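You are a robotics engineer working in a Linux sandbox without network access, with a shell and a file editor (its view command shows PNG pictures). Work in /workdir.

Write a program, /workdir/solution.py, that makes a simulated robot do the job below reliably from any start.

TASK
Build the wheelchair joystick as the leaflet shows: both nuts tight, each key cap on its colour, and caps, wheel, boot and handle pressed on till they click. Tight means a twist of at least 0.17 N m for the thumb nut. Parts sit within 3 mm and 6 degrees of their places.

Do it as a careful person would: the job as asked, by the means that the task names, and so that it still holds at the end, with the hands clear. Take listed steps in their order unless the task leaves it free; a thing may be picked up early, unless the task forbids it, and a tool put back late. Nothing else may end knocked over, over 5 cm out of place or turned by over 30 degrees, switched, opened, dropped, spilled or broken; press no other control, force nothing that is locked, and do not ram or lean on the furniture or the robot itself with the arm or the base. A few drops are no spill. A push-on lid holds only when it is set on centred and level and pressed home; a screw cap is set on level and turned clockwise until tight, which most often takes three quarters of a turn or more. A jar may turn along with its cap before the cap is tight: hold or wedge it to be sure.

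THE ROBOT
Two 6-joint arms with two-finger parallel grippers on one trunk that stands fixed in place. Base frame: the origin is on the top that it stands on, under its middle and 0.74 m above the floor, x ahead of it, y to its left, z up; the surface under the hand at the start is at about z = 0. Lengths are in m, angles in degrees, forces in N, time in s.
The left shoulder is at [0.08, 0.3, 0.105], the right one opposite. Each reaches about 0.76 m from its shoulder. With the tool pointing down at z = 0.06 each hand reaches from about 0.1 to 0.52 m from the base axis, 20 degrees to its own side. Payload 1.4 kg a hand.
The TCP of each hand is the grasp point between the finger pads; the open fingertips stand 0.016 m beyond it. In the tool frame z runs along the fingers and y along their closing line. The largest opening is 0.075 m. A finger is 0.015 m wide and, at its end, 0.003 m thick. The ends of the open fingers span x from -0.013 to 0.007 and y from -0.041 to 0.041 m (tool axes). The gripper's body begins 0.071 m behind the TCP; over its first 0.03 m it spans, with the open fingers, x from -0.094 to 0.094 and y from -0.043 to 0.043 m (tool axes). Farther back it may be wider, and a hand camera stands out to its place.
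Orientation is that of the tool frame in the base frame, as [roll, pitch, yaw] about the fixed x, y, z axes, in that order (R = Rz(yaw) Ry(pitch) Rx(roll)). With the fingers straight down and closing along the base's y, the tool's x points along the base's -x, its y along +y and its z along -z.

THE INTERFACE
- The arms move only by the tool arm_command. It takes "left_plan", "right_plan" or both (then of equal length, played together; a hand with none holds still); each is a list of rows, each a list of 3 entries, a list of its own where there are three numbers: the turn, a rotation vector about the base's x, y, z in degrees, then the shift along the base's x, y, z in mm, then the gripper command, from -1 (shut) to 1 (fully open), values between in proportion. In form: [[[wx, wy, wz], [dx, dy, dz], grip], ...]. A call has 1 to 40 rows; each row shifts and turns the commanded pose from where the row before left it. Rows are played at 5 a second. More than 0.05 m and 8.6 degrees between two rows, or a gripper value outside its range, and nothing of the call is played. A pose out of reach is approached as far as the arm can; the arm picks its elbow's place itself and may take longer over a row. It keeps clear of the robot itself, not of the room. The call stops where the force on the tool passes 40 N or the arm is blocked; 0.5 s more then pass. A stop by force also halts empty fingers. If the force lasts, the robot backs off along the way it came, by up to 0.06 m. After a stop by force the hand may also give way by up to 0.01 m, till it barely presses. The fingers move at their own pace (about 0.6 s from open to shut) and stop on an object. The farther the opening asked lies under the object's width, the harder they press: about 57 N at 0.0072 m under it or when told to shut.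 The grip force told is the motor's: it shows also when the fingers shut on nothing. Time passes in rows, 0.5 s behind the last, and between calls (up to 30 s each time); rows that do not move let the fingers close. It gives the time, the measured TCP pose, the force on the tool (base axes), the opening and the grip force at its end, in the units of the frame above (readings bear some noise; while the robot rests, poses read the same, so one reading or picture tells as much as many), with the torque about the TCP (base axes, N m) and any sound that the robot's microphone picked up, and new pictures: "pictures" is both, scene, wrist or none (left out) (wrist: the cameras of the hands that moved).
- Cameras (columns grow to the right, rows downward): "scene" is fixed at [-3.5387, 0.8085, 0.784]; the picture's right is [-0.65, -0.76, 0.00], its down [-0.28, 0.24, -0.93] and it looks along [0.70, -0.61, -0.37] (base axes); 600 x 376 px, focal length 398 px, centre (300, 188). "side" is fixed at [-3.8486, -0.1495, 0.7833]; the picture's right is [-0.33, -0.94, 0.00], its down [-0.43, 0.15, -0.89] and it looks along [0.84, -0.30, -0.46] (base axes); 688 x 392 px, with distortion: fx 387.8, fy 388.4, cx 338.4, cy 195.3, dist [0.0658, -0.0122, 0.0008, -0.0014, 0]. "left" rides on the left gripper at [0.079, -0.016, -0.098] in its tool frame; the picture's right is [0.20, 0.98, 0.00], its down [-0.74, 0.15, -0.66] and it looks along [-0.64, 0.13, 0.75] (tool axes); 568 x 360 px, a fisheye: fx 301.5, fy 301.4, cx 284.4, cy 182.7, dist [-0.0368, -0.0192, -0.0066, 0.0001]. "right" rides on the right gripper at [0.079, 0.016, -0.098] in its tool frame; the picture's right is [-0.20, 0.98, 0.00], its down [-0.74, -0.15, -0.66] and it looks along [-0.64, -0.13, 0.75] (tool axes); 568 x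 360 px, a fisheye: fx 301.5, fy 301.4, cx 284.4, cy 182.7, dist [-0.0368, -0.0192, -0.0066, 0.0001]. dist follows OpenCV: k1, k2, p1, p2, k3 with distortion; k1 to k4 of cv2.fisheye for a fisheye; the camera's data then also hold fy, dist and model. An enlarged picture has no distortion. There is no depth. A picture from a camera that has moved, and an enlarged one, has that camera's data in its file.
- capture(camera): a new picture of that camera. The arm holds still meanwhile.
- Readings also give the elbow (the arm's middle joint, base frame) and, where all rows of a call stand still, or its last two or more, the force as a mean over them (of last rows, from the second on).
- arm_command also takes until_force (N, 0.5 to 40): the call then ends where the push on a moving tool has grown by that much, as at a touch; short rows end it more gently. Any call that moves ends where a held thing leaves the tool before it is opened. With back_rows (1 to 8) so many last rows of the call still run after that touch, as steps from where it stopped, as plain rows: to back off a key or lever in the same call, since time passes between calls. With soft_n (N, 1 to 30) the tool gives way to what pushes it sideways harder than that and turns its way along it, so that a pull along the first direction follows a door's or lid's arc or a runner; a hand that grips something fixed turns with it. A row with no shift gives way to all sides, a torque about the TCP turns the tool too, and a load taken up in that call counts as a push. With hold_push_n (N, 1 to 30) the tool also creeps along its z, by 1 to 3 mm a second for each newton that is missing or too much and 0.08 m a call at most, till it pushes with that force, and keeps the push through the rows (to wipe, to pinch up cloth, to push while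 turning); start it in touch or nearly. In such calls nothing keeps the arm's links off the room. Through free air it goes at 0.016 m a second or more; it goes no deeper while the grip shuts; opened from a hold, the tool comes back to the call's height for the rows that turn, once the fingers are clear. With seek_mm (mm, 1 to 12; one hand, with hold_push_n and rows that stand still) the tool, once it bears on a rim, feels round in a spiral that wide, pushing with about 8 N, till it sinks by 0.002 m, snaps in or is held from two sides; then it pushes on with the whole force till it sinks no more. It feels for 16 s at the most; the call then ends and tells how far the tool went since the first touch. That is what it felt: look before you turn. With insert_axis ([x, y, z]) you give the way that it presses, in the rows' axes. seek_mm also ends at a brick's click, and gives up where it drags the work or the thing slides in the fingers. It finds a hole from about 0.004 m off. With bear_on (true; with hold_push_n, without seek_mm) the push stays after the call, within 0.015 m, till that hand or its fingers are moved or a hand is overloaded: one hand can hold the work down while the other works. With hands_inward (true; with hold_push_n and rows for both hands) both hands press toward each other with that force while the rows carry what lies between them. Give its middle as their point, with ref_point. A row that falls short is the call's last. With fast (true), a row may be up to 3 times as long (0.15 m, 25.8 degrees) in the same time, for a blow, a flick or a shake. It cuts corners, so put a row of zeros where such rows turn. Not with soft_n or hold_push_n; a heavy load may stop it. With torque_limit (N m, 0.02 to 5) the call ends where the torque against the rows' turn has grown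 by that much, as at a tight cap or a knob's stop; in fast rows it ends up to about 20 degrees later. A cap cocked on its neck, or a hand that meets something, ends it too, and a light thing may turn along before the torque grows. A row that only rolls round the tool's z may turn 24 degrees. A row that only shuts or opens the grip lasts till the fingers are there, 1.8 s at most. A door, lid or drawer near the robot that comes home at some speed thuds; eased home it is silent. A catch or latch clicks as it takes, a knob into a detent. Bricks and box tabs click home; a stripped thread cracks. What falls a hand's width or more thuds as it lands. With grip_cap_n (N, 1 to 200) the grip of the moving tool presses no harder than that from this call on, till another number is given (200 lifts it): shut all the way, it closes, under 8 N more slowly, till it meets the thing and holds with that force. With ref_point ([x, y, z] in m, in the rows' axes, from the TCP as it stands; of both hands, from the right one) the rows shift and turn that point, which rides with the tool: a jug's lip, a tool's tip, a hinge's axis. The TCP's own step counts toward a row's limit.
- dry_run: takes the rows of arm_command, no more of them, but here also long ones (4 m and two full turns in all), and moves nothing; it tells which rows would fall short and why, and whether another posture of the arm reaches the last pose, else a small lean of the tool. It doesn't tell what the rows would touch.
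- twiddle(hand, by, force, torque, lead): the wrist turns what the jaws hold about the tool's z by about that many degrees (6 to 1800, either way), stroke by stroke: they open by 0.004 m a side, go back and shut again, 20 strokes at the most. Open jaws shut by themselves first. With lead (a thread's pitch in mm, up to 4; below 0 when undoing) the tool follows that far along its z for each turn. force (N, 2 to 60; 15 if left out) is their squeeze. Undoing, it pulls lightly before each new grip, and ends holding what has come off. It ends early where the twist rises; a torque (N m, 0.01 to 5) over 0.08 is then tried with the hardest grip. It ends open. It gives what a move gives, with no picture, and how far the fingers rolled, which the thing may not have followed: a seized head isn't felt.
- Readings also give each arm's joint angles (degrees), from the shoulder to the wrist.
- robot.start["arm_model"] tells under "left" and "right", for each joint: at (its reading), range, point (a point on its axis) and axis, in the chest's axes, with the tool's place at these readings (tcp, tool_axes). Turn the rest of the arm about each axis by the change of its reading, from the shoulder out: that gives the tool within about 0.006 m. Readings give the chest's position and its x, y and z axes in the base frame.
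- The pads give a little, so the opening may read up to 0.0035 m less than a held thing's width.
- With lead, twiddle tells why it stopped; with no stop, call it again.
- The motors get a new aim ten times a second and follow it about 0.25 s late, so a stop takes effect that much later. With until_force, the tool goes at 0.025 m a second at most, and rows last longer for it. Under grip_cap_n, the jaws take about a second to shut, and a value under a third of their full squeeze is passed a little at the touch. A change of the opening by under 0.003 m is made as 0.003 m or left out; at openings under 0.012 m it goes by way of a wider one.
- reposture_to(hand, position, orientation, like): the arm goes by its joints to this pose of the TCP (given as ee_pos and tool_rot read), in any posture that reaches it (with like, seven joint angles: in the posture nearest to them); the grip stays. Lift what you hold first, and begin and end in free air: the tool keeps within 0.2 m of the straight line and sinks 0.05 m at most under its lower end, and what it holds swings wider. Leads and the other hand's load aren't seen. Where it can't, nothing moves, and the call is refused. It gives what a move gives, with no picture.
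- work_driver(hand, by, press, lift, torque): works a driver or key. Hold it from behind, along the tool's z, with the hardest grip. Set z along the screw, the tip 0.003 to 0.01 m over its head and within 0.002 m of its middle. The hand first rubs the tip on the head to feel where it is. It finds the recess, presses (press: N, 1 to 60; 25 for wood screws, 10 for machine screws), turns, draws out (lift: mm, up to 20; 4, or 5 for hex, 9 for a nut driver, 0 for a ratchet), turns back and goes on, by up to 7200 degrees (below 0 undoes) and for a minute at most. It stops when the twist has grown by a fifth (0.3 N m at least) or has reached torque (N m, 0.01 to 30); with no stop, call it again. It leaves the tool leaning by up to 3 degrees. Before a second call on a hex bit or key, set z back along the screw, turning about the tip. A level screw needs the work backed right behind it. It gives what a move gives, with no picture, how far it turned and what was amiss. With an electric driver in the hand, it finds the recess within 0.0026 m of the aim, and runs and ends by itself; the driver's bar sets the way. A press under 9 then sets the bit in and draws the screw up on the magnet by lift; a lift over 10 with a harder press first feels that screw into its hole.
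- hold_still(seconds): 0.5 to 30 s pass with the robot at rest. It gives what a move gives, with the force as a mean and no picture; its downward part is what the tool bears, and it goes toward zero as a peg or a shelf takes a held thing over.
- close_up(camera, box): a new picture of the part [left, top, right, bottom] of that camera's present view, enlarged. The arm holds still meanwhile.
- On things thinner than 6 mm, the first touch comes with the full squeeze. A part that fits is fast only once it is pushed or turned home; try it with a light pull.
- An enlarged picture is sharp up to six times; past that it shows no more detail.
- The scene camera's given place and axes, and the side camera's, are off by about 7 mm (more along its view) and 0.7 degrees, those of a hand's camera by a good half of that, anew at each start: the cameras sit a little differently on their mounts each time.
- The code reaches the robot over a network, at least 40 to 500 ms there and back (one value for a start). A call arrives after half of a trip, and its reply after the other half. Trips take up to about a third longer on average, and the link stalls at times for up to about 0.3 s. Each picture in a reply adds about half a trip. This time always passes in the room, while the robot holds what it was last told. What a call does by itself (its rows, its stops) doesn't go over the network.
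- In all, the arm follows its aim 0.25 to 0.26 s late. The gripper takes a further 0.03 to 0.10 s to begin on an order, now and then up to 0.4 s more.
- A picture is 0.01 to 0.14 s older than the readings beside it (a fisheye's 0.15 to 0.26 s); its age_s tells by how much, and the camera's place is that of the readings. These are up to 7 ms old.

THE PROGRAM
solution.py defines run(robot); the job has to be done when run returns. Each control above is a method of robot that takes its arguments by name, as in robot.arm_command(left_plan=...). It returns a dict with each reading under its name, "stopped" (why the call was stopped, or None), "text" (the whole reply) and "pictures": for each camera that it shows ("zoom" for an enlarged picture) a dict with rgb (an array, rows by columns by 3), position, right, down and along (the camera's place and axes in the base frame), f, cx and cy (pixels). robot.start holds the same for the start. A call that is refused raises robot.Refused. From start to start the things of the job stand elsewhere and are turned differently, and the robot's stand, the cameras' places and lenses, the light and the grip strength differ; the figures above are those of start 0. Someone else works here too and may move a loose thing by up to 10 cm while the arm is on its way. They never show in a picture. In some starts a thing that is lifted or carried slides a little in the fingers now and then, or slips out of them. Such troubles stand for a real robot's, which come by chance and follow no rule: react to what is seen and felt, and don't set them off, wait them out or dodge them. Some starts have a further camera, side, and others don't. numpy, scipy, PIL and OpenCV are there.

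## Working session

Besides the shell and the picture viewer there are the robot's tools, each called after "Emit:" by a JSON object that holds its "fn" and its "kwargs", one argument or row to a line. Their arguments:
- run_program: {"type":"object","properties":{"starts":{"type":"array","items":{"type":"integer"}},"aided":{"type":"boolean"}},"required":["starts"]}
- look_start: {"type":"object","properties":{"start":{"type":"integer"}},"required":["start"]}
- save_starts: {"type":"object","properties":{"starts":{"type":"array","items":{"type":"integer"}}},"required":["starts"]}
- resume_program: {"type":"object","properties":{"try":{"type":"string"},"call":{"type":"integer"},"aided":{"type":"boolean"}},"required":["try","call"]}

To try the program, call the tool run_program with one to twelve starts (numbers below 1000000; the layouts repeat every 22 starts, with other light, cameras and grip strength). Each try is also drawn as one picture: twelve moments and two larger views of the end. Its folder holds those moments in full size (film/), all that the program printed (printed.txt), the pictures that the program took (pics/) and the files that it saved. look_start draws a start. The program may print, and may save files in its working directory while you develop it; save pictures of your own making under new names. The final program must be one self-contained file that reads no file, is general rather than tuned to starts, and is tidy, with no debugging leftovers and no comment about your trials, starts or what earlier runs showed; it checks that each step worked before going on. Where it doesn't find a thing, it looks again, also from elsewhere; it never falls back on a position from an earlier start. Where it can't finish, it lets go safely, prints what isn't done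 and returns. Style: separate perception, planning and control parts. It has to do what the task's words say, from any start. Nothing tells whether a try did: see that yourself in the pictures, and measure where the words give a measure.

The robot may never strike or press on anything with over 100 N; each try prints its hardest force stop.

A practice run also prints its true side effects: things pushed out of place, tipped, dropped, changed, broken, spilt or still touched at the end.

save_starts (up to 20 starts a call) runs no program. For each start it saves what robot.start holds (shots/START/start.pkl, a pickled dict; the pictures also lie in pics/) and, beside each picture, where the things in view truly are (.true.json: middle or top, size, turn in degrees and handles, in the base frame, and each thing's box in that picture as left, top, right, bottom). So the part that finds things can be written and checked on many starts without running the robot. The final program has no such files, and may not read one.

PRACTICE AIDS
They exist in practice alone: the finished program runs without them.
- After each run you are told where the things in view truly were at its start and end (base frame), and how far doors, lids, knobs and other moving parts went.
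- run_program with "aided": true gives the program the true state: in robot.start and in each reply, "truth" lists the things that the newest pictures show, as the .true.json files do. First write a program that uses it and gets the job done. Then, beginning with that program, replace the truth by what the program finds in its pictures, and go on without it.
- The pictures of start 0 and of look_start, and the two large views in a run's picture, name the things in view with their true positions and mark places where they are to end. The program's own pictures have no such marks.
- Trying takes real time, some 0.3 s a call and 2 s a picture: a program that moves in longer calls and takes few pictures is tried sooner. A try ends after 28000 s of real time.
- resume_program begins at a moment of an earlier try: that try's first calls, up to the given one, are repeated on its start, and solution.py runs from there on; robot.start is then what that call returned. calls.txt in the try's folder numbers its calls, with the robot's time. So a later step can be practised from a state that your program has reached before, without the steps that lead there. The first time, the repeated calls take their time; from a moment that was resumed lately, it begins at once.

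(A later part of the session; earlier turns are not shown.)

```bash
cd /workdir; cat src/c_pictures.py src/d_calibration.py
```

```text
# ======================================================================================================================
# Perception: pictures, and fitting a model's outline to them
# ======================================================================================================================

OPPONENT = np.array([[1, 1, 1], [4.5, -4.5, 0], [-2.25, -2.25, 4.5]], np.float32) / 3


class Picture:
    """A hand camera's picture. Its camera pose is the best known one; 'told' is the one from the motors."""

    def __init__(self, data):
        self.rgb = data["rgb"]
        self.size = np.array(self.rgb.shape[1::-1])
        self.focal = np.array([data["f"], data.get("fy", data["f"])])
        self.middle = np.array([data["cx"], data["cy"]]) - 0.5
        self.fisheye = np.r_[data["dist"][::-1], 1] if data.get("model") == "fisheye" else None
        self.told = pose(data["position"], square_up(np.array([data["right"], data["down"], data["along"]]).T))
        self.camera = self.told
        self.calibration = self.table_colour = self.told_tool = self.opening = self.load = None

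    def colours(self):
        """Brightness, redness and blueness relative to the table top."""
        return (self.rgb / self.table_colour).astype(np.float32) @ OPPONENT.T

    @property
    def tool(self):
        return self.camera @ inverse(self.calibration.mount)

    @property
    def hand(self):
        return hand_model(round(self.opening / MM)), self.tool

    @property
    def riders(self):
        """The hand, and what it holds."""
        return [self.hand] + ([(self.load[0], self.tool @ self.load[1])] if self.load else [])

    def table_top(self):
        """Which pixels show bare table, by its hue. Patches of shadow on a wall come near it, but not on average."""
        brightness, redness, blueness = cv2.split(cv2.blur(self.colours, (5, 5)))
        mask = (brightness > 0.4) & (np.abs(redness) < 0.1 * brightness)
        mask &= (blueness < 0.07 * brightness) & (blueness > -0.15 * brightness)
        patch = cv2.connectedComponents(mask.astype(np.uint8))[1]
        return mask & (np.bincount(patch.ravel(), (blueness - 0.035 * brightness).ravel()) < 0)[patch]

    def pixels(self, points):
        local = apply(inverse(self.camera), np.atleast_2d(points))
        off = np.maximum(np.hypot(local[:, 0], local[:, 1]), 1e-12)
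        angle = np.minimum(np.arctan2(off, local[:, 2]), 1.35)
        radius = np.tan(angle) if self.fisheye is None else angle * np.polyval(self.fisheye, angle ** 2)
        return local[:, :2] * (radius / off)[:, None] * self.focal + self.middle

    def local_rays(self, pixels):
        flat = (np.atleast_2d(pixels) - self.middle) / self.focal
        radius = np.maximum(np.hypot(flat[:, 0], flat[:, 1]), 1e-12)
        angle = np.arctan(radius)
        if self.fisheye is not None:
            for _ in range(8):
                angle = np.minimum(radius / np.polyval(self.fisheye, angle ** 2), 1.35)
        return np.c_[flat * (np.sin(angle) / radius)[:, None], np.cos(angle)]

    def rays(self, pixels):
        return self.local_rays(pixels) @ self.camera[:3, :3].T

    def on_level(self, pixels, height):
        """Where the pixels' rays meet a level plane."""
        rays = self.rays(pixels)
        return self.camera[:3, 3] + rays * (height - self.camera[2, 3]) / np.minimum(rays[:, 2:], -1e-3)

    def inside(self, pixels, margin=2.0):
        result = np.all((pixels > margin) & (pixels < self.size - 1 - margin), axis=1)
        if self.fisheye is not None:
            result &= np.linalg.norm((pixels - self.middle) / self.focal, axis=1) < 0.9
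        return result

    def sample(self, pixels):
        grid = np.asarray(pixels, np.float32).reshape(len(pixels), -1, 2)
        values = cv2.remap(self.colours, grid, None, cv2.INTER_LINEAR, borderMode=cv2.BORDER_REPLICATE)
        return values.reshape(*np.shape(pixels)[:-1], 3)

    def scale_at(self, point):
        """Pixels per metre at a point."""
        return self.focal[0] / np.linalg.norm(point - self.camera[:3, 3])


def first_hits(scene, eye, rays):
    """For each ray: the distance, the colour and the identity of the first piece that it meets, or of the table."""
    depth = np.full(len(rays), np.inf)
    colour = np.tile(TABLE, (len(rays), 1))
    identity = np.zeros(len(rays), np.int64)
    for pieces, frame in scene:
        local_eye, local_rays = apply(inverse(frame), eye), rays @ frame[:3, :3]
        for piece in pieces:
            reach = piece.hit(local_eye, local_rays)
            nearer = reach < depth
            depth[nearer], colour[nearer], identity[nearer] = reach[nearer], piece.colour, id(piece)
    return depth, colour, identity


def visible_outline(picture, pieces, frame, others, spacing=4.0):
    """Outline points that can be seen: place, direction, outward picture normal and expected colour step."""
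    eye = picture.camera[:3, 3]
    rows = []
    for piece in (piece for piece in pieces if piece.traced):
        starts, ends = (apply(frame, corners) for corners in piece.outline(apply(inverse(frame), eye)))
        lengths = np.linalg.norm(picture.pixels(ends) - picture.pixels(starts), axis=1)
        bounds = np.cumsum(np.minimum(lengths, 2000))
        marks = np.arange(spacing / 2, bounds[-1] if len(bounds) else 0, spacing)
        if len(marks):
            edge = np.searchsorted(bounds, marks)
            share = (bounds[edge] - marks) / np.minimum(lengths, 2000)[edge]
            rows.append((starts[edge] + share[:, None] * (ends - starts)[edge], unit(ends - starts)[edge],
                         np.tile(apply(frame, piece.centre), (len(marks), 1)),
                         np.tile(piece.colour, (len(marks), 1))))
    if not rows:
        return (np.zeros((0, 3)),) * 4
    points, directions, centres, own = (np.concatenate(column) for column in zip(*rows))
    keep = picture.inside(picture.pixels(points), 4)
    points, directions, centres, own = points[keep], directions[keep], centres[keep], own[keep]
    outward = unit(np.cross(directions, points - eye))
    outward *= np.sign(np.sum(outward * (points - centres), axis=1))[:, None]
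    reach = np.linalg.norm(points - eye, axis=1)
    margin = np.maximum(1.5 * reach / picture.focal[0], 0.5 * MM)[:, None]
    scene = [(pieces, frame)] + list(others)
    depth_in, colour_in, _ = first_hits(scene, eye, unit(points - outward * margin - eye))
    depth_out, colour_out, _ = first_hits(scene, eye, unit(points + outward * margin - eye))
    step = (colour_out - own) @ OPPONENT.T
    seen = (np.abs(colour_in - own).sum(1) < 0.2) & (np.linalg.norm(step, axis=1) > 0.17)
    seen &= (depth_in > reach - 8 * MM) & (depth_out > reach - 2.5 * margin[:, 0])
    return points[seen], directions[seen], outward[seen], step[seen]


def find_edges(picture, points, directions, outward, steps, search):
    """Looks across the outline for the expected colour step. Gives the edge's rays and which were found."""
    pixels = picture.pixels(points)
    along = unit(picture.pixels(points + directions * 1e-4) - pixels)
    normal = along[:, ::-1] * (1, -1)
    normal *= np.sign(np.sum(normal * (picture.pixels(points + outward * 1e-4) - pixels), axis=1))[:, None]
    span = max(search * picture.scale_at(points.mean(0)), 2.5)
    pitch = max(0.5, span / 30)
    offsets = np.arange(-span - 3, span + 3 + pitch, pitch)
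    lines = pixels[:, None] + normal[:, None] * offsets[:, None]
    colours = sum(picture.sample(lines + along[:, None] * side) for side in (-1.3, 0, 1.3)) / 3
    profile = np.einsum("nkc,nc->nk", colours, steps / np.sum(steps ** 2, axis=1, keepdims=True))
    blur = max(0.9, 0.13 * MM * picture.scale_at(points.mean(0)), pitch) / pitch
    slope = gaussian_filter1d(profile, blur, axis=1, order=1, mode="nearest") * blur * 2.5
    peaks = (slope[:, 1:-1] >= slope[:, :-2]) & (slope[:, 1:-1] > slope[:, 2:]) & (np.abs(offsets[1:-1]) <= span)
    merit = np.where(peaks, np.minimum(slope[:, 1:-1], 0.6) * (1 - 0.5 * (offsets[1:-1] / span) ** 2), 0)
    best, rows = merit.argmax(1) + 1, np.arange(len(points))
    before, top, after = slope[rows, best - 1], slope[rows, best], slope[rows, best + 1]
    offset = offsets[best] + pitch * np.clip((after - before) / np.maximum(4 * top - 2 * before - 2 * after, 1e-9),
                                             -0.5, 0.5)
    return picture.rays(pixels + normal * offset[:, None]), merit.max(1) > 0.11


class Fit:
    """A fitted pose, and how much of its visible outline lies on edges.

    support is that share for the whole outline, and weakest for those stretches that face the worst supported way.
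    """

    def __init__(self, frame, length=0.0, support=0.0, weakest=0.0):
        self.pose, self.length, self.support, self.weakest = frame, length, support, weakest

    @property
    def merit(self):
        """The length of outline that lies on edges, less that which does not."""
        return self.length * (2 - 1 / max(self.support, 0.01))

    def good(self, support=0.5, length=15 * MM):
        return self.support >= support and self.length >= length and self.weakest >= support / 2


def fit_outline(pictures, pieces, prior, spread, others=(), searches=(4 * MM, 2 * MM, 1 * MM, 0.6 * MM), axes=None):
    """Moves a model from its prior pose till its outline lies on the pictures' edges.

    spread holds the prior's deviations: three turns in degrees and three shifts in millimetres, along axes.
    """
    basis = np.kron(np.eye(2), np.eye(3) if axes is None else axes[:3, :3])
    stiffness = basis @ np.diag((np.array(spread, float) * np.repeat([DEG, MM], 3)) ** -2) @ basis.T
    frame, fit = prior, Fit(prior)
    ways = np.array([(np.cos(angle), np.sin(angle), 0) for angle in np.arange(0, np.pi, np.pi / 12)])
    for search in searches:
        rows, expected, facing = [], 0.0, np.full(len(ways), 1e-9)
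        for picture in pictures:
            points, directions, outward, steps = visible_outline(picture, pieces, frame, others)
            if len(points) >= 4:
                rays, found = find_edges(picture, points, directions, outward, steps, search)
                eye = picture.camera[:3, 3]
                pixel = np.linalg.norm(points - eye, axis=1) / picture.focal[0]
                expected += pixel.sum()
                facing += pixel @ (outward @ ways.T) ** 2
                rows.append(np.c_[apply(inverse(frame), points), unit(np.cross(directions, rays)),
                                  np.tile(eye, (len(points), 1)), pixel][found])
        if sum(map(len, rows)) < 4:
            return Fit(frame)
        local, normals, eyes, pixel = np.split(np.concatenate(rows), [3, 6, 9], axis=1)
        pixel = pixel[:, 0]
        noise = 0.08 * MM + 0.3 * pixel
        for width in (1.0, 0.6, 0.35, 0.25, 0.2):
            points = apply(frame, local)
            errors = np.sum((points - eyes) * normals, axis=1)
            slopes = np.c_[np.cross(points - frame[:3, 3], normals), normals]
            share = 1 / (1 + (errors / np.maximum(search * width, 1.3 * noise)) ** 2) ** 2
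            weights = share * np.minimum(4 * pixel / (4 * MM), 0.5) / noise ** 2
            information = slopes.T @ (slopes * weights[:, None])
            pull = slopes.T @ (weights * errors) + stiffness @ step_between(prior, frame)
            frame = nudge(frame, -np.linalg.solve(information + stiffness, pull))
        met = pixel * (np.abs(errors) < 0.25 * MM + 0.7 * pixel)
        fit = Fit(frame, 4 * met.sum(), met.sum() / expected, np.min(met @ (normals @ ways.T) ** 2 / facing))
    return fit


# ======================================================================================================================
# Perception: calibrating the arms from what their cameras see of the room
# ======================================================================================================================

@functools.lru_cache(maxsize=64)
def features(picture):
    """Rays and descriptors of the picture's landmarks, leaving out those on the hand itself."""
    grey = cv2.cvtColor(picture.rgb, cv2.COLOR_RGB2GRAY)
    keys, descriptors = cv2.SIFT_create(900, contrastThreshold=0.012).detectAndCompute(grey, None)
    if not keys:
        return np.zeros((0, 3)), np.zeros((0, 128), np.float32)
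    pixels = np.array([key.pt for key in keys]) - 0.25
    keep = picture.inside(pixels, 5)
    for offset in ((-8, 4), (8, 4), (0, 10)):
        keep &= np.isinf(first_hits(picture.riders, picture.camera[:3, 3], picture.rays(pixels + offset))[0])
    return picture.local_rays(pixels[keep]), np.sqrt(descriptors / descriptors.sum(1, keepdims=True))[keep]


def matches(one, other):
    """The pairs of landmarks that two pictures share."""
    (marks, descriptors), (other_marks, other_descriptors) = features(one), features(other)
    if min(len(marks), len(other_marks)) < 10:
        return []
    likeness = descriptors @ other_descriptors.T
    second, best = np.partition(likeness, -2, axis=1)[:, -2:].T
    i = np.flatnonzero(1 - best < 0.56 * (1 - second))
    j = likeness.argmax(1)[i]
    planes = unit(np.cross(other.camera[:3, 3] - one.camera[:3, 3], marks[i] @ one.camera[:3, :3].T))
    likely = np.abs(np.sum(planes * (other_marks[j] @ other.camera[:3, :3].T), axis=1)) < 0.15
    i, j = i[likely], j[likely]
    if len(i) < 10:
        return []
    flat = [rays[:, :2] / rays[:, 2:] for rays in (marks[i], other_marks[j])]
    agreed = cv2.findEssentialMat(*flat, np.eye(3), cv2.RANSAC, 0.99, 0.003, 100)[1]
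    return [] if agreed is None or agreed.sum() < 10 else np.c_[i, j][agreed[:, 0] > 0]


def tracks(pictures):
    """Landmarks seen in three pictures or more: their rough places, and (picture, landmark, ray) per sighting."""
    marks = [features(picture)[0] for picture in pictures]
    first, marks = np.cumsum([0, *map(len, marks)]), np.concatenate(marks)
    pairs = [(0, 0)]
    for a, b in itertools.combinations(range(len(pictures)), 2):
        pairs += [(first[a] + i, first[b] + j) for i, j in matches(pictures[a], pictures[b])]
    graph = sparse.coo_matrix((np.ones(len(pairs)), np.transpose(pairs)), shape=(first[-1], first[-1]))
    label = connected_components(graph, directed=False)[1]
    view = np.repeat(np.arange(len(pictures)), np.diff(first))
    cameras = np.array([picture.camera for picture in pictures])
    points, sightings = [], []
    for members in (np.flatnonzero(label == k) for k in np.flatnonzero(np.bincount(label) >= 3)):
        eyes = cameras[view[members], :3, 3]
        rays = np.einsum("nij,nj->ni", cameras[view[members], :3, :3], marks[members])
        across = np.eye(3) - rays[:, :, None] * rays[:, None]
        point = np.linalg.solve(across.sum(0) + 1e-9 * np.eye(3), np.einsum("nij,nj->i", across, eyes))
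        reach = np.linalg.norm(point - eyes, axis=1)
        if (len(set(view[members])) == len(members) and 0.15 < reach.min() < 1.2
                and np.linalg.norm(unit(point - eyes) - rays, axis=1).max() < 0.12):
            sightings += [(view[k], len(points), *marks[k]) for k in members]
            points.append(point)
    return np.reshape(points, (-1, 3)), np.reshape(sightings, (-1, 5))


def block_rows(blocks, columns, count):
    """A sparse matrix with one block in each block row."""
    shape = (len(blocks) * blocks.shape[1], count * blocks.shape[2])
    return sparse.bsr_matrix((blocks, columns, np.arange(len(blocks) + 1)), shape=shape).tocsr()


def calibrate(pictures, anchors=()):
    """Adjusts the arms' calibrations and the landmarks till all sightings agree. Gives the well-fixed landmarks.

    Anchors are further landmarks whose height is known: each a point and its (picture, ray) sightings.
    """
    points, sightings = tracks(pictures)
    if len(points) < 25:
        raise Setback("too few landmarks in view to calibrate the arms")
    free = len(points)
    for point, rays in anchors:
        sightings = np.r_[sightings, [(view, len(points), *ray) for view, ray in rays]]
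        points = np.r_[points, [point]]
    heights, anchored = points[:, 2].copy(), (np.arange(len(points)) >= free) / (0.2 * MM) ** 2
    view, mark = sightings[:, :2].T.astype(int)
    arms = list(dict.fromkeys(picture.calibration for picture in pictures))
    angles = [picture.calibration.angles_of(picture) for picture in pictures]
    play, shared = np.zeros((len(pictures), 6)), 24 * len(arms)
    spread = block_diag(*(block_diag(np.diag(arm.SPREAD ** 2), np.linalg.inv(arm.mount_information)) for arm in arms))
    spread += np.kron(np.ones((len(arms), len(arms))), np.diag(np.r_[Calibration.SHARED_SPREAD, np.zeros(6)] ** 2))
    stiffness = block_diag(np.linalg.inv(spread), np.eye(play.size) / (0.1 * DEG) ** 2)
    for round_ in range(20):
        slopes = np.zeros((len(pictures), 6, len(stiffness)))
        for k, picture in enumerate(pictures):
            picture.camera, own = picture.calibration.camera_slopes(angles[k], play[k])
            first = 24 * arms.index(picture.calibration)
            slopes[k, :, first:first + 24], slopes[k, :, shared + 6 * k:shared + 6 * k + 6] = own, own[:, :6]
        slopes = slopes.reshape(play.size, -1)
        cameras = np.array([picture.camera for picture in pictures])[view]
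        rays = np.einsum("nij,nj->ni", cameras[:, :3, :3], sightings[:, 2:])
        offsets = points[mark] - cameras[:, :3, 3]
        errors = np.linalg.norm(unit(offsets) - rays, axis=1)
        weights = np.where(mark < free, 1 / 0.0015, 1 / 0.0008)
        weights = weights / np.sqrt(1 + (errors / max(0.0023, 0.1 * 0.6 ** round_)) ** 2)
        across = np.eye(3) - unit(offsets)[:, :, None] * unit(offsets)[:, None]
        across /= np.linalg.norm(offsets, axis=1)[:, None, None]
        by_view = block_rows(np.concatenate([cross_matrices(rays), -across], 2) * weights[:, None, None], view,
                             len(pictures))
        by_point = block_rows(across * weights[:, None, None], mark, len(points))
        residual = ((unit(offsets) - rays) * weights[:, None]).ravel()
        firmness = np.tile(10 * np.eye(3), (len(points), 1, 1))
        np.add.at(firmness, mark, across @ across * weights[:, None, None] ** 2)
        blur = np.sqrt(np.trace(np.linalg.inv(firmness), axis1=1, axis2=2))
        firmness[:, 2, 2] += anchored
        point_pull = by_point.T @ residual + np.outer(anchored * (points[:, 2] - heights), (0, 0, 1)).ravel()
        give = block_rows(np.linalg.inv(firmness), np.arange(len(points)), len(points))
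        coupling = by_view.T @ by_point
        information = slopes.T @ (by_view.T @ by_view - coupling @ give @ coupling.T).toarray() @ slopes + stiffness
        state = np.r_[np.ravel([np.r_[arm.values, step_between(arm.seen_mount, arm.mount)] for arm in arms]),
                      play.ravel()]
        pull = slopes.T @ (by_view.T @ residual - coupling @ (give @ point_pull)) + stiffness @ state
        step = -np.linalg.solve(information, pull)
        points = points - (give @ (point_pull + coupling.T @ (slopes @ step))).reshape(-1, 3)
        play += step[shared:].reshape(-1, 6)
        for arm, own in zip(arms, step[:shared].reshape(-1, 24)):
            arm.adjust(own)
    calibrate.debug = (np.linalg.inv(information), errors[mark >= free], play)  # DEBUG
    return points[(blur < 12 * MM) & (np.bincount(mark, errors < 0.004) >= 3)]


def learn_hand(calibration, pictures):
    """Learns from pictures with open fingers where the camera sits on its hand."""
    mounts = [inverse(picture.told_tool) @ picture.told for picture in pictures]
    calibration.told_mount = nudge(mounts[0], np.median([step_between(mounts[0], mount) for mount in mounts], 0))
    calibration.mount = calibration.seen_mount = calibration.told_mount
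    learn_table_colour(calibration, pictures)
    hand = hand_model(round(OPEN / MM))
    typical = copy.copy(pictures[0])
    typical.camera = calibration.told_mount
    typical.colours = np.percentile([picture.colours for picture in pictures], 60, axis=0).astype(np.float32)
    fits = [fit_outline([typical], hand, shift(x * MM, y * MM), (0.01, 0.01, 0.01, 6, 6, 6),
                        searches=np.array([6, 4, 3, 2, 1]) * MM) for x in (-5, 0, 5) for y in (-4, 4)]
    fit = max(fits, key=lambda fit: fit.support)
    log("fingers", fit.pose[:3, 3] / MM, fit.support)  # DEBUG
    if fit.good():
        calibration.mount = calibration.seen_mount = inverse(fit.pose) @ calibration.told_mount
        at_fingers = carried(-calibration.mount[:3, 3])
        calibration.mount_information = at_fingers.T @ np.diag(np.repeat([0.35 * DEG, 0.6 * MM], 3) ** -2) @ at_fingers
    for picture in pictures:
        calibration.place(picture)


def tint(rgb):
    return np.log(rgb[..., ::2] + 4.0) - np.log(rgb[..., 1:2] + 4.0)


def learn_table_colour(calibration, pictures):
    """Most of what lies straight below the camera is bare table, and the rest is bluer: that gives its hue."""
    samples = []
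    for picture in pictures:
        calibration.place(picture)
        pixels = np.mgrid[8:picture.size[0]:8, 8:picture.size[1]:8].reshape(2, -1).T
        pixels = pixels[picture.inside(pixels) & (picture.rays(pixels)[:, 2] < -0.8)]
        samples.append(cv2.blur(picture.rgb.astype(np.float32), (5, 5))[pixels[:, 1], pixels[:, 0]])
    samples = np.concatenate(samples)
    samples = samples[samples[:, 1] > 0.6 * np.median(samples[:, 1])]
    hue = np.array([np.median(tint(samples)[:, 0]), np.percentile(tint(samples)[:, 1], 25)])
    for _ in range(5):
        bare = samples[np.abs(tint(samples) - hue).max(1) < 0.04]
        hue = tint(bare).mean(0)
    calibration.table_colour = bare.mean(0)
    for picture in pictures:
        weigh_light(picture)


def weigh_light(picture):
    """Notes how bright the table top is in this picture, since the exposure changes."""
    usual = picture.calibration.table_colour
    rgb = cv2.blur(picture.rgb, (5, 5))[::5, ::5].reshape(-1, 3)
    bare = rgb[(np.abs(tint(rgb) - tint(usual)).max(1) < 0.05) & (rgb[:, 1] > 0.3 * np.percentile(rgb[:, 1], 95))]
    picture.table_colour = usual * (np.median(bare[:, 1]) / usual[1] if len(bare) > 0.03 * len(rgb) else 1.3)
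```

```bash
cd /workdir; cat src/e_finding.py src/e_world.py
```

```text
# ======================================================================================================================
# Perception: finding the parts
# ======================================================================================================================

CELL = 2.5 * MM
WORK_AREA = np.array([(-0.06, -0.92), (0.76, 0.74)])


class Thing:
    """A part on the table. It is built once it is in its seat, and lost while its place is not known."""

    def __init__(self, kind, frame, lost=False):
        self.kind, self.pose, self.built, self.lost = kind, frame, kind is CASE, lost

    def lose(self, frame):
        """Notes that the thing got away near a pose. The case takes along what is built on it."""
        self.lost = True
        if self.kind is not CASE:
            self.pose, self.built = frame, False

    @property
    def body(self):
        return self.kind.pieces, self.pose

    @property
    def middle(self):
        return apply(self.pose, (self.kind.low + self.kind.high) / 2)

    def covers(self, points, margin=0.0):
        """Which points lie in the thing's box, widened by a margin."""
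        local = apply(inverse(self.pose), points)
        return np.all((local > self.kind.low - margin) & (local < self.kind.high + margin), axis=-1)


class Chart:
    """The table as a set of pictures shows it, drawn from above on a grid."""

    def __init__(self, pictures, blinds, area=WORK_AREA):
        self.pictures, self.low = pictures, area[0]
        self.places = np.stack(np.meshgrid(*(np.arange(a, b, CELL) for a, b in area.T), indexing="ij"), axis=-1)
        self.clear = [self.clear_view(picture, blinds) for picture in pictures]
        self.levels = {}

    @staticmethod
    def clear_view(picture, blinds):
        """A coarse mask of the pixels that show neither the hand nor one of the blinds."""
        grid = np.mgrid[2:picture.size[0]:4, 2:picture.size[1]:4].T
        pixels = grid.reshape(-1, 2)
        depth = first_hits(picture.riders + blinds, picture.camera[:3, 3], picture.rays(pixels))[0]
        mask = (np.isinf(depth) & picture.inside(pixels, 0)).reshape(grid.shape[:2]).astype(np.uint8)
        return cv2.erode(mask, np.ones((3, 3))) > 0

    def samples(self, height):
        """For each picture: the cells that it shows at a height, their pixels, and how much they count."""
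        places = np.c_[self.places.reshape(-1, 2), np.full(self.places[..., 0].size, height)]
        for picture, clear in zip(self.pictures, self.clear):
            eye = picture.camera[:3, 3]
            squares = np.sum((places - eye) ** 2, axis=1)
            cells = np.flatnonzero(squares < (2.3 * (eye[2] - height)) ** 2)
            pixels = picture.pixels(places[cells])
            keep = picture.inside(pixels)
            cells, pixels = cells[keep], pixels[keep].round().astype(int)
            keep = clear[tuple(np.minimum(pixels[:, ::-1] // 4, np.array(clear.shape) - 1).T)]
            yield picture, cells[keep], tuple(pixels[keep, ::-1].T), (0.06 / squares[cells[keep]]) ** 2

    def level(self, height):
        """Each cell's mean colour at a height; cells that no picture shows look like bare table."""
        if height not in self.levels:
            total, weight = np.zeros((self.places[..., 0].size, 3)), np.full((self.places[..., 0].size, 1), 1e-6)
            for picture, cells, pixels, weights in self.samples(height):
                total[cells] += (picture.colours[pixels] - OPPONENT @ TABLE) * weights[:, None]
                weight[cells, 0] += weights
            self.levels[height] = (total / weight).reshape(*self.places.shape[:2], 3).astype(np.float32)
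        return self.levels[height]

    def bare(self):
        """Which cells were seen as bare table, and which were seen at all."""
        votes, views = np.zeros((2, self.places[..., 0].size))
        for picture, cells, pixels, _ in self.samples(0.0):
            votes[cells] += picture.table_top()[pixels]
            views[cells] += 1
        return (votes > 0.3 * views).reshape(self.places.shape[:2]), (views > 0).reshape(self.places.shape[:2])

    def candidates(self, kind, count):
        """The poses at which the chart looks most like a part, each with its likeness."""
        stride = 2 if kind.high[0] > 0.015 else 1
        image = cv2.blur(self.level(kind.level), (stride, stride))[::stride, ::stride]
        layers = cv2.split(image)
        energy = sum(layer ** 2 for layer in layers)
        best, best_yaw = np.full(energy.shape, -9.0), np.zeros(energy.shape)
        colours, weights = top_view(kind, stride * CELL)
        for yaw in np.arange(0, max(kind.period, 1), 7.5 if kind.long else 18):
            spin = cv2.getRotationMatrix2D((len(weights) // 2,) * 2, float(yaw), 1)
            pattern, mask = (cv2.warpAffine(layer, spin, weights.shape) for layer in (colours, weights))
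            mask /= mask.sum()
            pattern -= np.tensordot(mask, pattern, 2)
            shared = sum(cv2.filter2D(layer, -1, pattern[..., c] * mask) for c, layer in enumerate(layers))
            variance = cv2.filter2D(energy, -1, mask) - sum(cv2.filter2D(layer, -1, mask) ** 2 for layer in layers)
            likeness = (2 * shared - variance) / np.sum(pattern ** 2 * mask[..., None])
            best_yaw[likeness > best] = yaw
            best = np.maximum(best, likeness)
        peaks = np.argwhere((best == cv2.dilate(best, np.ones((9, 9)))) & (best > 0.15))
        peaks = sorted(map(tuple, peaks), key=lambda peak: -best[peak])[:count]
        return [(flat_pose(*self.places[::stride, ::stride][peak], best_yaw[peak]), best[peak]) for peak in peaks]


@functools.lru_cache(maxsize=None)
def top_view(kind, cell):
    """A part's colours from above as they differ from the table's, and weights for it and for a ring round it."""
    half = int(np.linalg.norm(kind.corners[:, :2], axis=1).max() / cell) + 8
    side = (np.arange(4 * (2 * half + 1)) - 1.5 - 4 * half) * cell / 4
    places = np.stack(np.meshgrid(side, side, [0], indexing="ij"), axis=-1).reshape(-1, 3)
    pieces = [piece for piece in kind.pieces if piece.points[:, 2].min() < kind.level + 8 * MM]
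    eye = np.array([0, 0, 5.0])
    depth, colours, _ = first_hits([(pieces, np.eye(4))], eye, unit(places - eye))
    layers = np.c_[(colours - TABLE) @ OPPONENT.T, np.isfinite(depth)].astype(np.float32)
    layers = cv2.resize(layers.reshape(len(side), len(side), 4), (2 * half + 1,) * 2, interpolation=cv2.INTER_AREA)
    inside = layers[..., 3]
    gap = 1 + int(kind.level / (7 * MM))
    outer, inner = (cv2.dilate(inside, cv2.getStructuringElement(cv2.MORPH_ELLIPSE, (2 * k + 1,) * 2))
                    for k in (gap + 3, gap))
    return cv2.GaussianBlur(layers[..., :3], (0, 0), 0.8), inside + (outer - inner) * inside.sum() / (outer - inner).sum()


def best_views(pictures, frame, kind, count):
    """The nearest pictures that show a part."""
    points = apply(frame, np.r_[kind.box * 0.6, [(kind.low + kind.high) / 2]])
    rated = []
    for picture in pictures:
        eye = picture.camera[:3, 3]
        seen = picture.inside(picture.pixels(points), 6)
        seen &= np.isinf(first_hits(picture.riders, eye, unit(points - eye))[0])
        if seen.mean() > 0.5 and np.linalg.norm(points[-1] - eye) < 0.6:
            rated.append((np.linalg.norm(points[-1] - eye) / seen.mean(), picture))
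    return [picture for _, picture in sorted(rated, key=lambda entry: entry[0])[:count]]


def verify(pictures, kind, frame, others):
    """Fits a part near a rough pose, and turned end for end if that may be so."""
    views = best_views(pictures, frame, kind, 5)
    starts = [frame, nudge(frame, (0, 0, np.pi, 0, 0, 0))] if kind.period == 360 else [frame]
    searches = np.array([16, 12, 9, 6, 4, 3, 2, 1.5][0 if kind.high[2] > 0.03 else 3:]) * MM
    fits = [fit_outline(views, kind.pieces, start, (0.5, 0.5, 8, 8, 8, 3), others, searches) for start in starts]
    return max(fits, key=lambda fit: fit.length)


def find(chart, kinds, known):
    """The best supported sighting of a part, in any of its ways to rest, that is none of the known things."""
    best = (0.9, None)
    for kind in kinds:
        for frame, likeness in chart.candidates(kind, 6):
            if likeness + 0.9 <= best[0] or any(thing.covers((*frame[:2, 3], thing.middle[2])) for thing in known):
                continue
            fit = verify(chart.pictures, kind, frame, [thing.body for thing in known])
            log("   candidate", kind.name, frame[:3, 3] / MM, likeness, fit.support, fit.length / MM, fit.pose[2, 3] / MM)  # DEBUG
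            if fit.good(0.35) and likeness + fit.support > best[0]:
                best = likeness + fit.support, Thing(kind, fit.pose)
    return best[1]


def refit(picture, kind, frame, others, spread):
    """Fits a part that stands level within a millimetre or two of a pose."""
    return fit_outline([picture], kind.pieces, levelled(frame), spread, others + picture.riders,
                       np.array([2, 1, 0.6]) * MM)


def follow_up(picture, kind, frame, others):
    """Fits a part that may have shifted by some millimetres. Its height is let go last; only a long part shows it."""
    rough = fit_outline([picture], kind.pieces, levelled(frame), (0.03, 0.03, 3, 4, 4, 0.03), others + picture.riders,
                        np.array([6, 4, 2]) * MM)
    return fit_outline([picture], kind.pieces, rough.pose, (0.3, 0.3, 2, 2, 2, 1.0 if kind.long else 0.3),
                       others + picture.riders, np.array([1.2, 1, 0.6]) * MM)


def refit_in_hand(picture, kind, hold, others):
    """A held part's pose in the tool's frame: close to where it was, unless it has clearly slid between the pads."""
    def fitted(start, spread, searches):
        fit = fit_outline([picture], kind.pieces, picture.tool @ start, spread, others + [picture.hand],
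                          np.array(searches) * MM, picture.tool)
        fit.pose = inverse(picture.tool) @ fit.pose
        return fit

    firm = fitted(hold, (0.2, 0.4, 0.4, 0.8, 0.3, 0.8 if kind.long else 0.3), (2, 1, 0.6))
    starts = [shift(x * MM, 0, z * MM) @ about("y", pitch) @ hold
              for x, z, pitch in ((0, 0, 0), (-4, 0, 0), (4, 0, 0), (0, 5, 0), (0, 0, -8), (0, 0, 8))]
    slid = max((fitted(start, (0.2, 5, 0.4, 4, 0.3, 4), (5, 3, 2, 1, 0.6)) for start in starts),
               key=lambda fit: fit.support)
    log("   in hand", kind.name, "firm", step_between(hold, firm.pose) / U, firm.support, "slid", step_between(hold, slid.pose) / U, slid.support)  # DEBUG
    return slid if slid.support > firm.support + 0.15 else firm


def find_spigot(picture, pieces, seat, others):
    """The seat's pose as the pin on it shows it."""
    fit = fit_outline([picture], pieces, seat, (0.01, 0.01, 0.01, 1.2, 1.2, 0.1), others + picture.riders,
                      np.array([2.5, 1.5, 1, 0.6]) * MM)
    log("   spigot", step_between(seat, fit.pose)[3:] / MM, fit.support, fit.weakest, fit.length / MM); show(picture, pieces, fit)  # DEBUG
    return fit.pose if fit.good(0.5, 8 * MM) else seat


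def merged(things):
    """One kind made of several things as they stand, in the frame of the first."""
    pieces = [Piece(apply(inverse(things[0].pose) @ thing.pose, piece.points) / MM, piece.colour, piece.traced)
              for thing in things for piece in thing.kind.pieces]
    return Kind("joystick", pieces, 360, [], 43 if any(thing.kind is COVER for thing in things) else 15)


def rest_on_table(thing, pictures, others):
    """Fits a thing again now that the table's height is known well."""
    views = best_views(pictures, thing.pose, thing.kind, 6)
    place = thing.pose[:3, 3]
    if views:
        place = views[0].on_level(views[0].pixels(place), 0.0)[0]
    thing.pose = fit_outline(views, thing.kind.pieces, flat_pose(*place[:2], yaw_of(thing.pose)),
                             (0.05, 0.05, 5, 4, 4, 0.3), others, np.array([4, 3, 2, 1.5]) * MM).pose


def anchors_of(things, pictures):
    """Points of known height on the parts, with the ray to them in every picture that shows them well."""
    anchors = []
    for thing in things:
        kind, others = thing.kind, [other.body for other in things if other is not thing]
        ends = (-0.06, 0.06) if kind.long else (0.0,)
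        marks = np.array([(x, 0, kind.level) for x in ends])
        rays = [[] for _ in marks]
        for picture in best_views(pictures, thing.pose, kind, 12):
            fit = fit_outline([picture], kind.pieces, thing.pose, (0.2, 0.2, 0.3, 1.5, 1.5, 0.5), others,
                              np.array([2, 1.5, 1]) * MM)
            for mark, own in zip(apply(fit.pose, marks), rays):
                if fit.good(0.7, 25 * MM) and picture.inside(picture.pixels(mark), 12)[0]:
                    own.append((pictures.index(picture), unit(apply(inverse(picture.camera), mark))))
        anchors += [((*mark[:2], kind.level), own) for mark, own in zip(apply(thing.pose, marks), rays) if len(own) > 1]
    return anchors


WALL_GAP = 20 * MM


class World:
    """What is known of the table top."""

    def __init__(self, arms):
        self.arms, self.things = arms, []
        post = [Piece(lathe([(55, 0), (55, 600)], sides=12), DARK, False)]
        self.mast = (post, np.eye(4))
        self.pedestals = {arm.name: ([Piece(lathe([(38, 0), (50, 85), (50, 125), (35, 160)], sides=12), DARK, False)],
                                     shift(*arm.linkage.base[:2])) for arm in arms}
        self.leaflet = []
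        self.places = self.bare = None
        self.edges = np.array([(1.0, 0.0, -2.0)])

    @property
    def fixtures(self):
        return [self.mast, *self.pedestals.values(), *self.leaflet]

    @property
    def built(self):
        return sorted((thing for thing in self.things if thing.built), key=lambda thing: thing.kind is not CASE)

    @property
    def loose(self):
        return [thing for thing in self.things if not thing.built and not thing.lost]

    def bodies(self, *but):
        return [thing.body for thing in self.built + self.loose if thing not in but]

    def part(self, kind):
        return next(thing for thing in self.things if thing.kind.upright is kind)

    def group(self, thing):
        """What moves along with a thing."""
        return self.built if thing.built else [thing]

    def move(self, thing, frame):
        change = frame @ inverse(thing.pose)
        for moved in self.group(thing):
            moved.pose = frame if moved is thing else change @ moved.pose

    def obstacles(self, arm, ignore=()):
        """The parts that an arm may meet, and the other hand; that is parked before this one moves."""
        others = [(hand_model(round(OPEN / MM)), other.tool) for other in self.arms if other is not arm and other.parked]
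        return others + self.bodies(*(self.group(arm.held) if arm.held else ()), *ignore)

    def footprint(self, thing, margin=0.0):
        return thing.covers(np.dstack([self.places, np.full(self.places.shape[:2], thing.middle[2])]), margin)

    def learn_table(self, chart):
        """Notes where the table top is bare but for the parts, and the edges beyond which there may be a wall."""
        bare, seen = chart.bare()
        self.places = chart.places
        for thing in self.built + self.loose:
            bare |= self.footprint(thing, 6 * MM + 0.7 * min(thing.kind.high[2], 0.04)) & seen
        broad = cv2.morphologyEx(cv2.medianBlur(bare.astype(np.uint8), 5), cv2.MORPH_OPEN, np.ones((9, 9)))
        patch = cv2.connectedComponents(broad)[1]
        self.bare = patch == 1 + np.bincount(patch.ravel())[1:].argmax()
        edges = ConvexHull(self.places[self.bare]).equations
        self.edges = edges[edges[:, 0] > -0.5]

    def wall_gap(self, points):
        return WALL_GAP - (points[:, :2] @ self.edges[:, :2].T + self.edges[:, 2]).max()

    def free_space(self, ignore=()):
        """A function that tells how far points on the table are from anything on it and from its edge."""
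        free = self.bare.copy()
        for thing in self.built + self.loose:
            if thing not in ignore:
                free &= ~self.footprint(thing)
        room = cv2.distanceTransform(np.pad(free, 1).astype(np.uint8), cv2.DIST_L2, 5) * CELL

        def room_at(points):
            cells = np.clip((points[..., :2] - self.places[0, 0]) / CELL + 1.5, 0, np.array(room.shape) - 1).astype(int)
            return room[cells[..., 0], cells[..., 1]]

        return room_at


def find_leaflet(landmarks):
    """The leaning leaflet, as a wedge that surely holds it, from the landmarks printed on it."""
    points = landmarks[(landmarks[:, 2] > 0.015) & (landmarks[:, 2] < 0.28) & (landmarks[:, 0] > 0.1)
                       & (np.linalg.norm(landmarks[:, :2], axis=1) < 1.0)]
    lean, best = np.tan(LEAFLET_LEAN * DEG), (12, None)
    for yaw in np.arange(0, 360, 0.5):
        local = apply(about("z", -yaw), points)
        depth = local[:, 1] - lean * local[:, 2]
        together = np.abs(depth - depth[:, None]) < 6 * MM
        count = (together & (depth > 0.1)).sum(1)
        if len(points) and count.max() > best[0]:
            on = together[count.argmax()]
            best = count.max(), (yaw, np.median(depth[on]), np.sort(local[on, 0]))
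    if best[1] is None:
        return []
    yaw, depth, sideways = best[1]
    middle = np.median(sideways)
    sideways = sideways[np.abs(sideways - middle) < 0.75 * LEAFLET_WIDTH]
    low, high = sideways[1] - 0.01, sideways[-2] + 0.01
    ends = np.array([min(low, high - LEAFLET_WIDTH), max(high, low + LEAFLET_WIDTH)]) / MM
    wedge = Piece([(x, y, z) for x in ends for y, z in ((-3, 0), (133, 268), (196, 0))], PALE, False)
    return [([wedge], about("z", yaw) @ shift(y=depth))]
```

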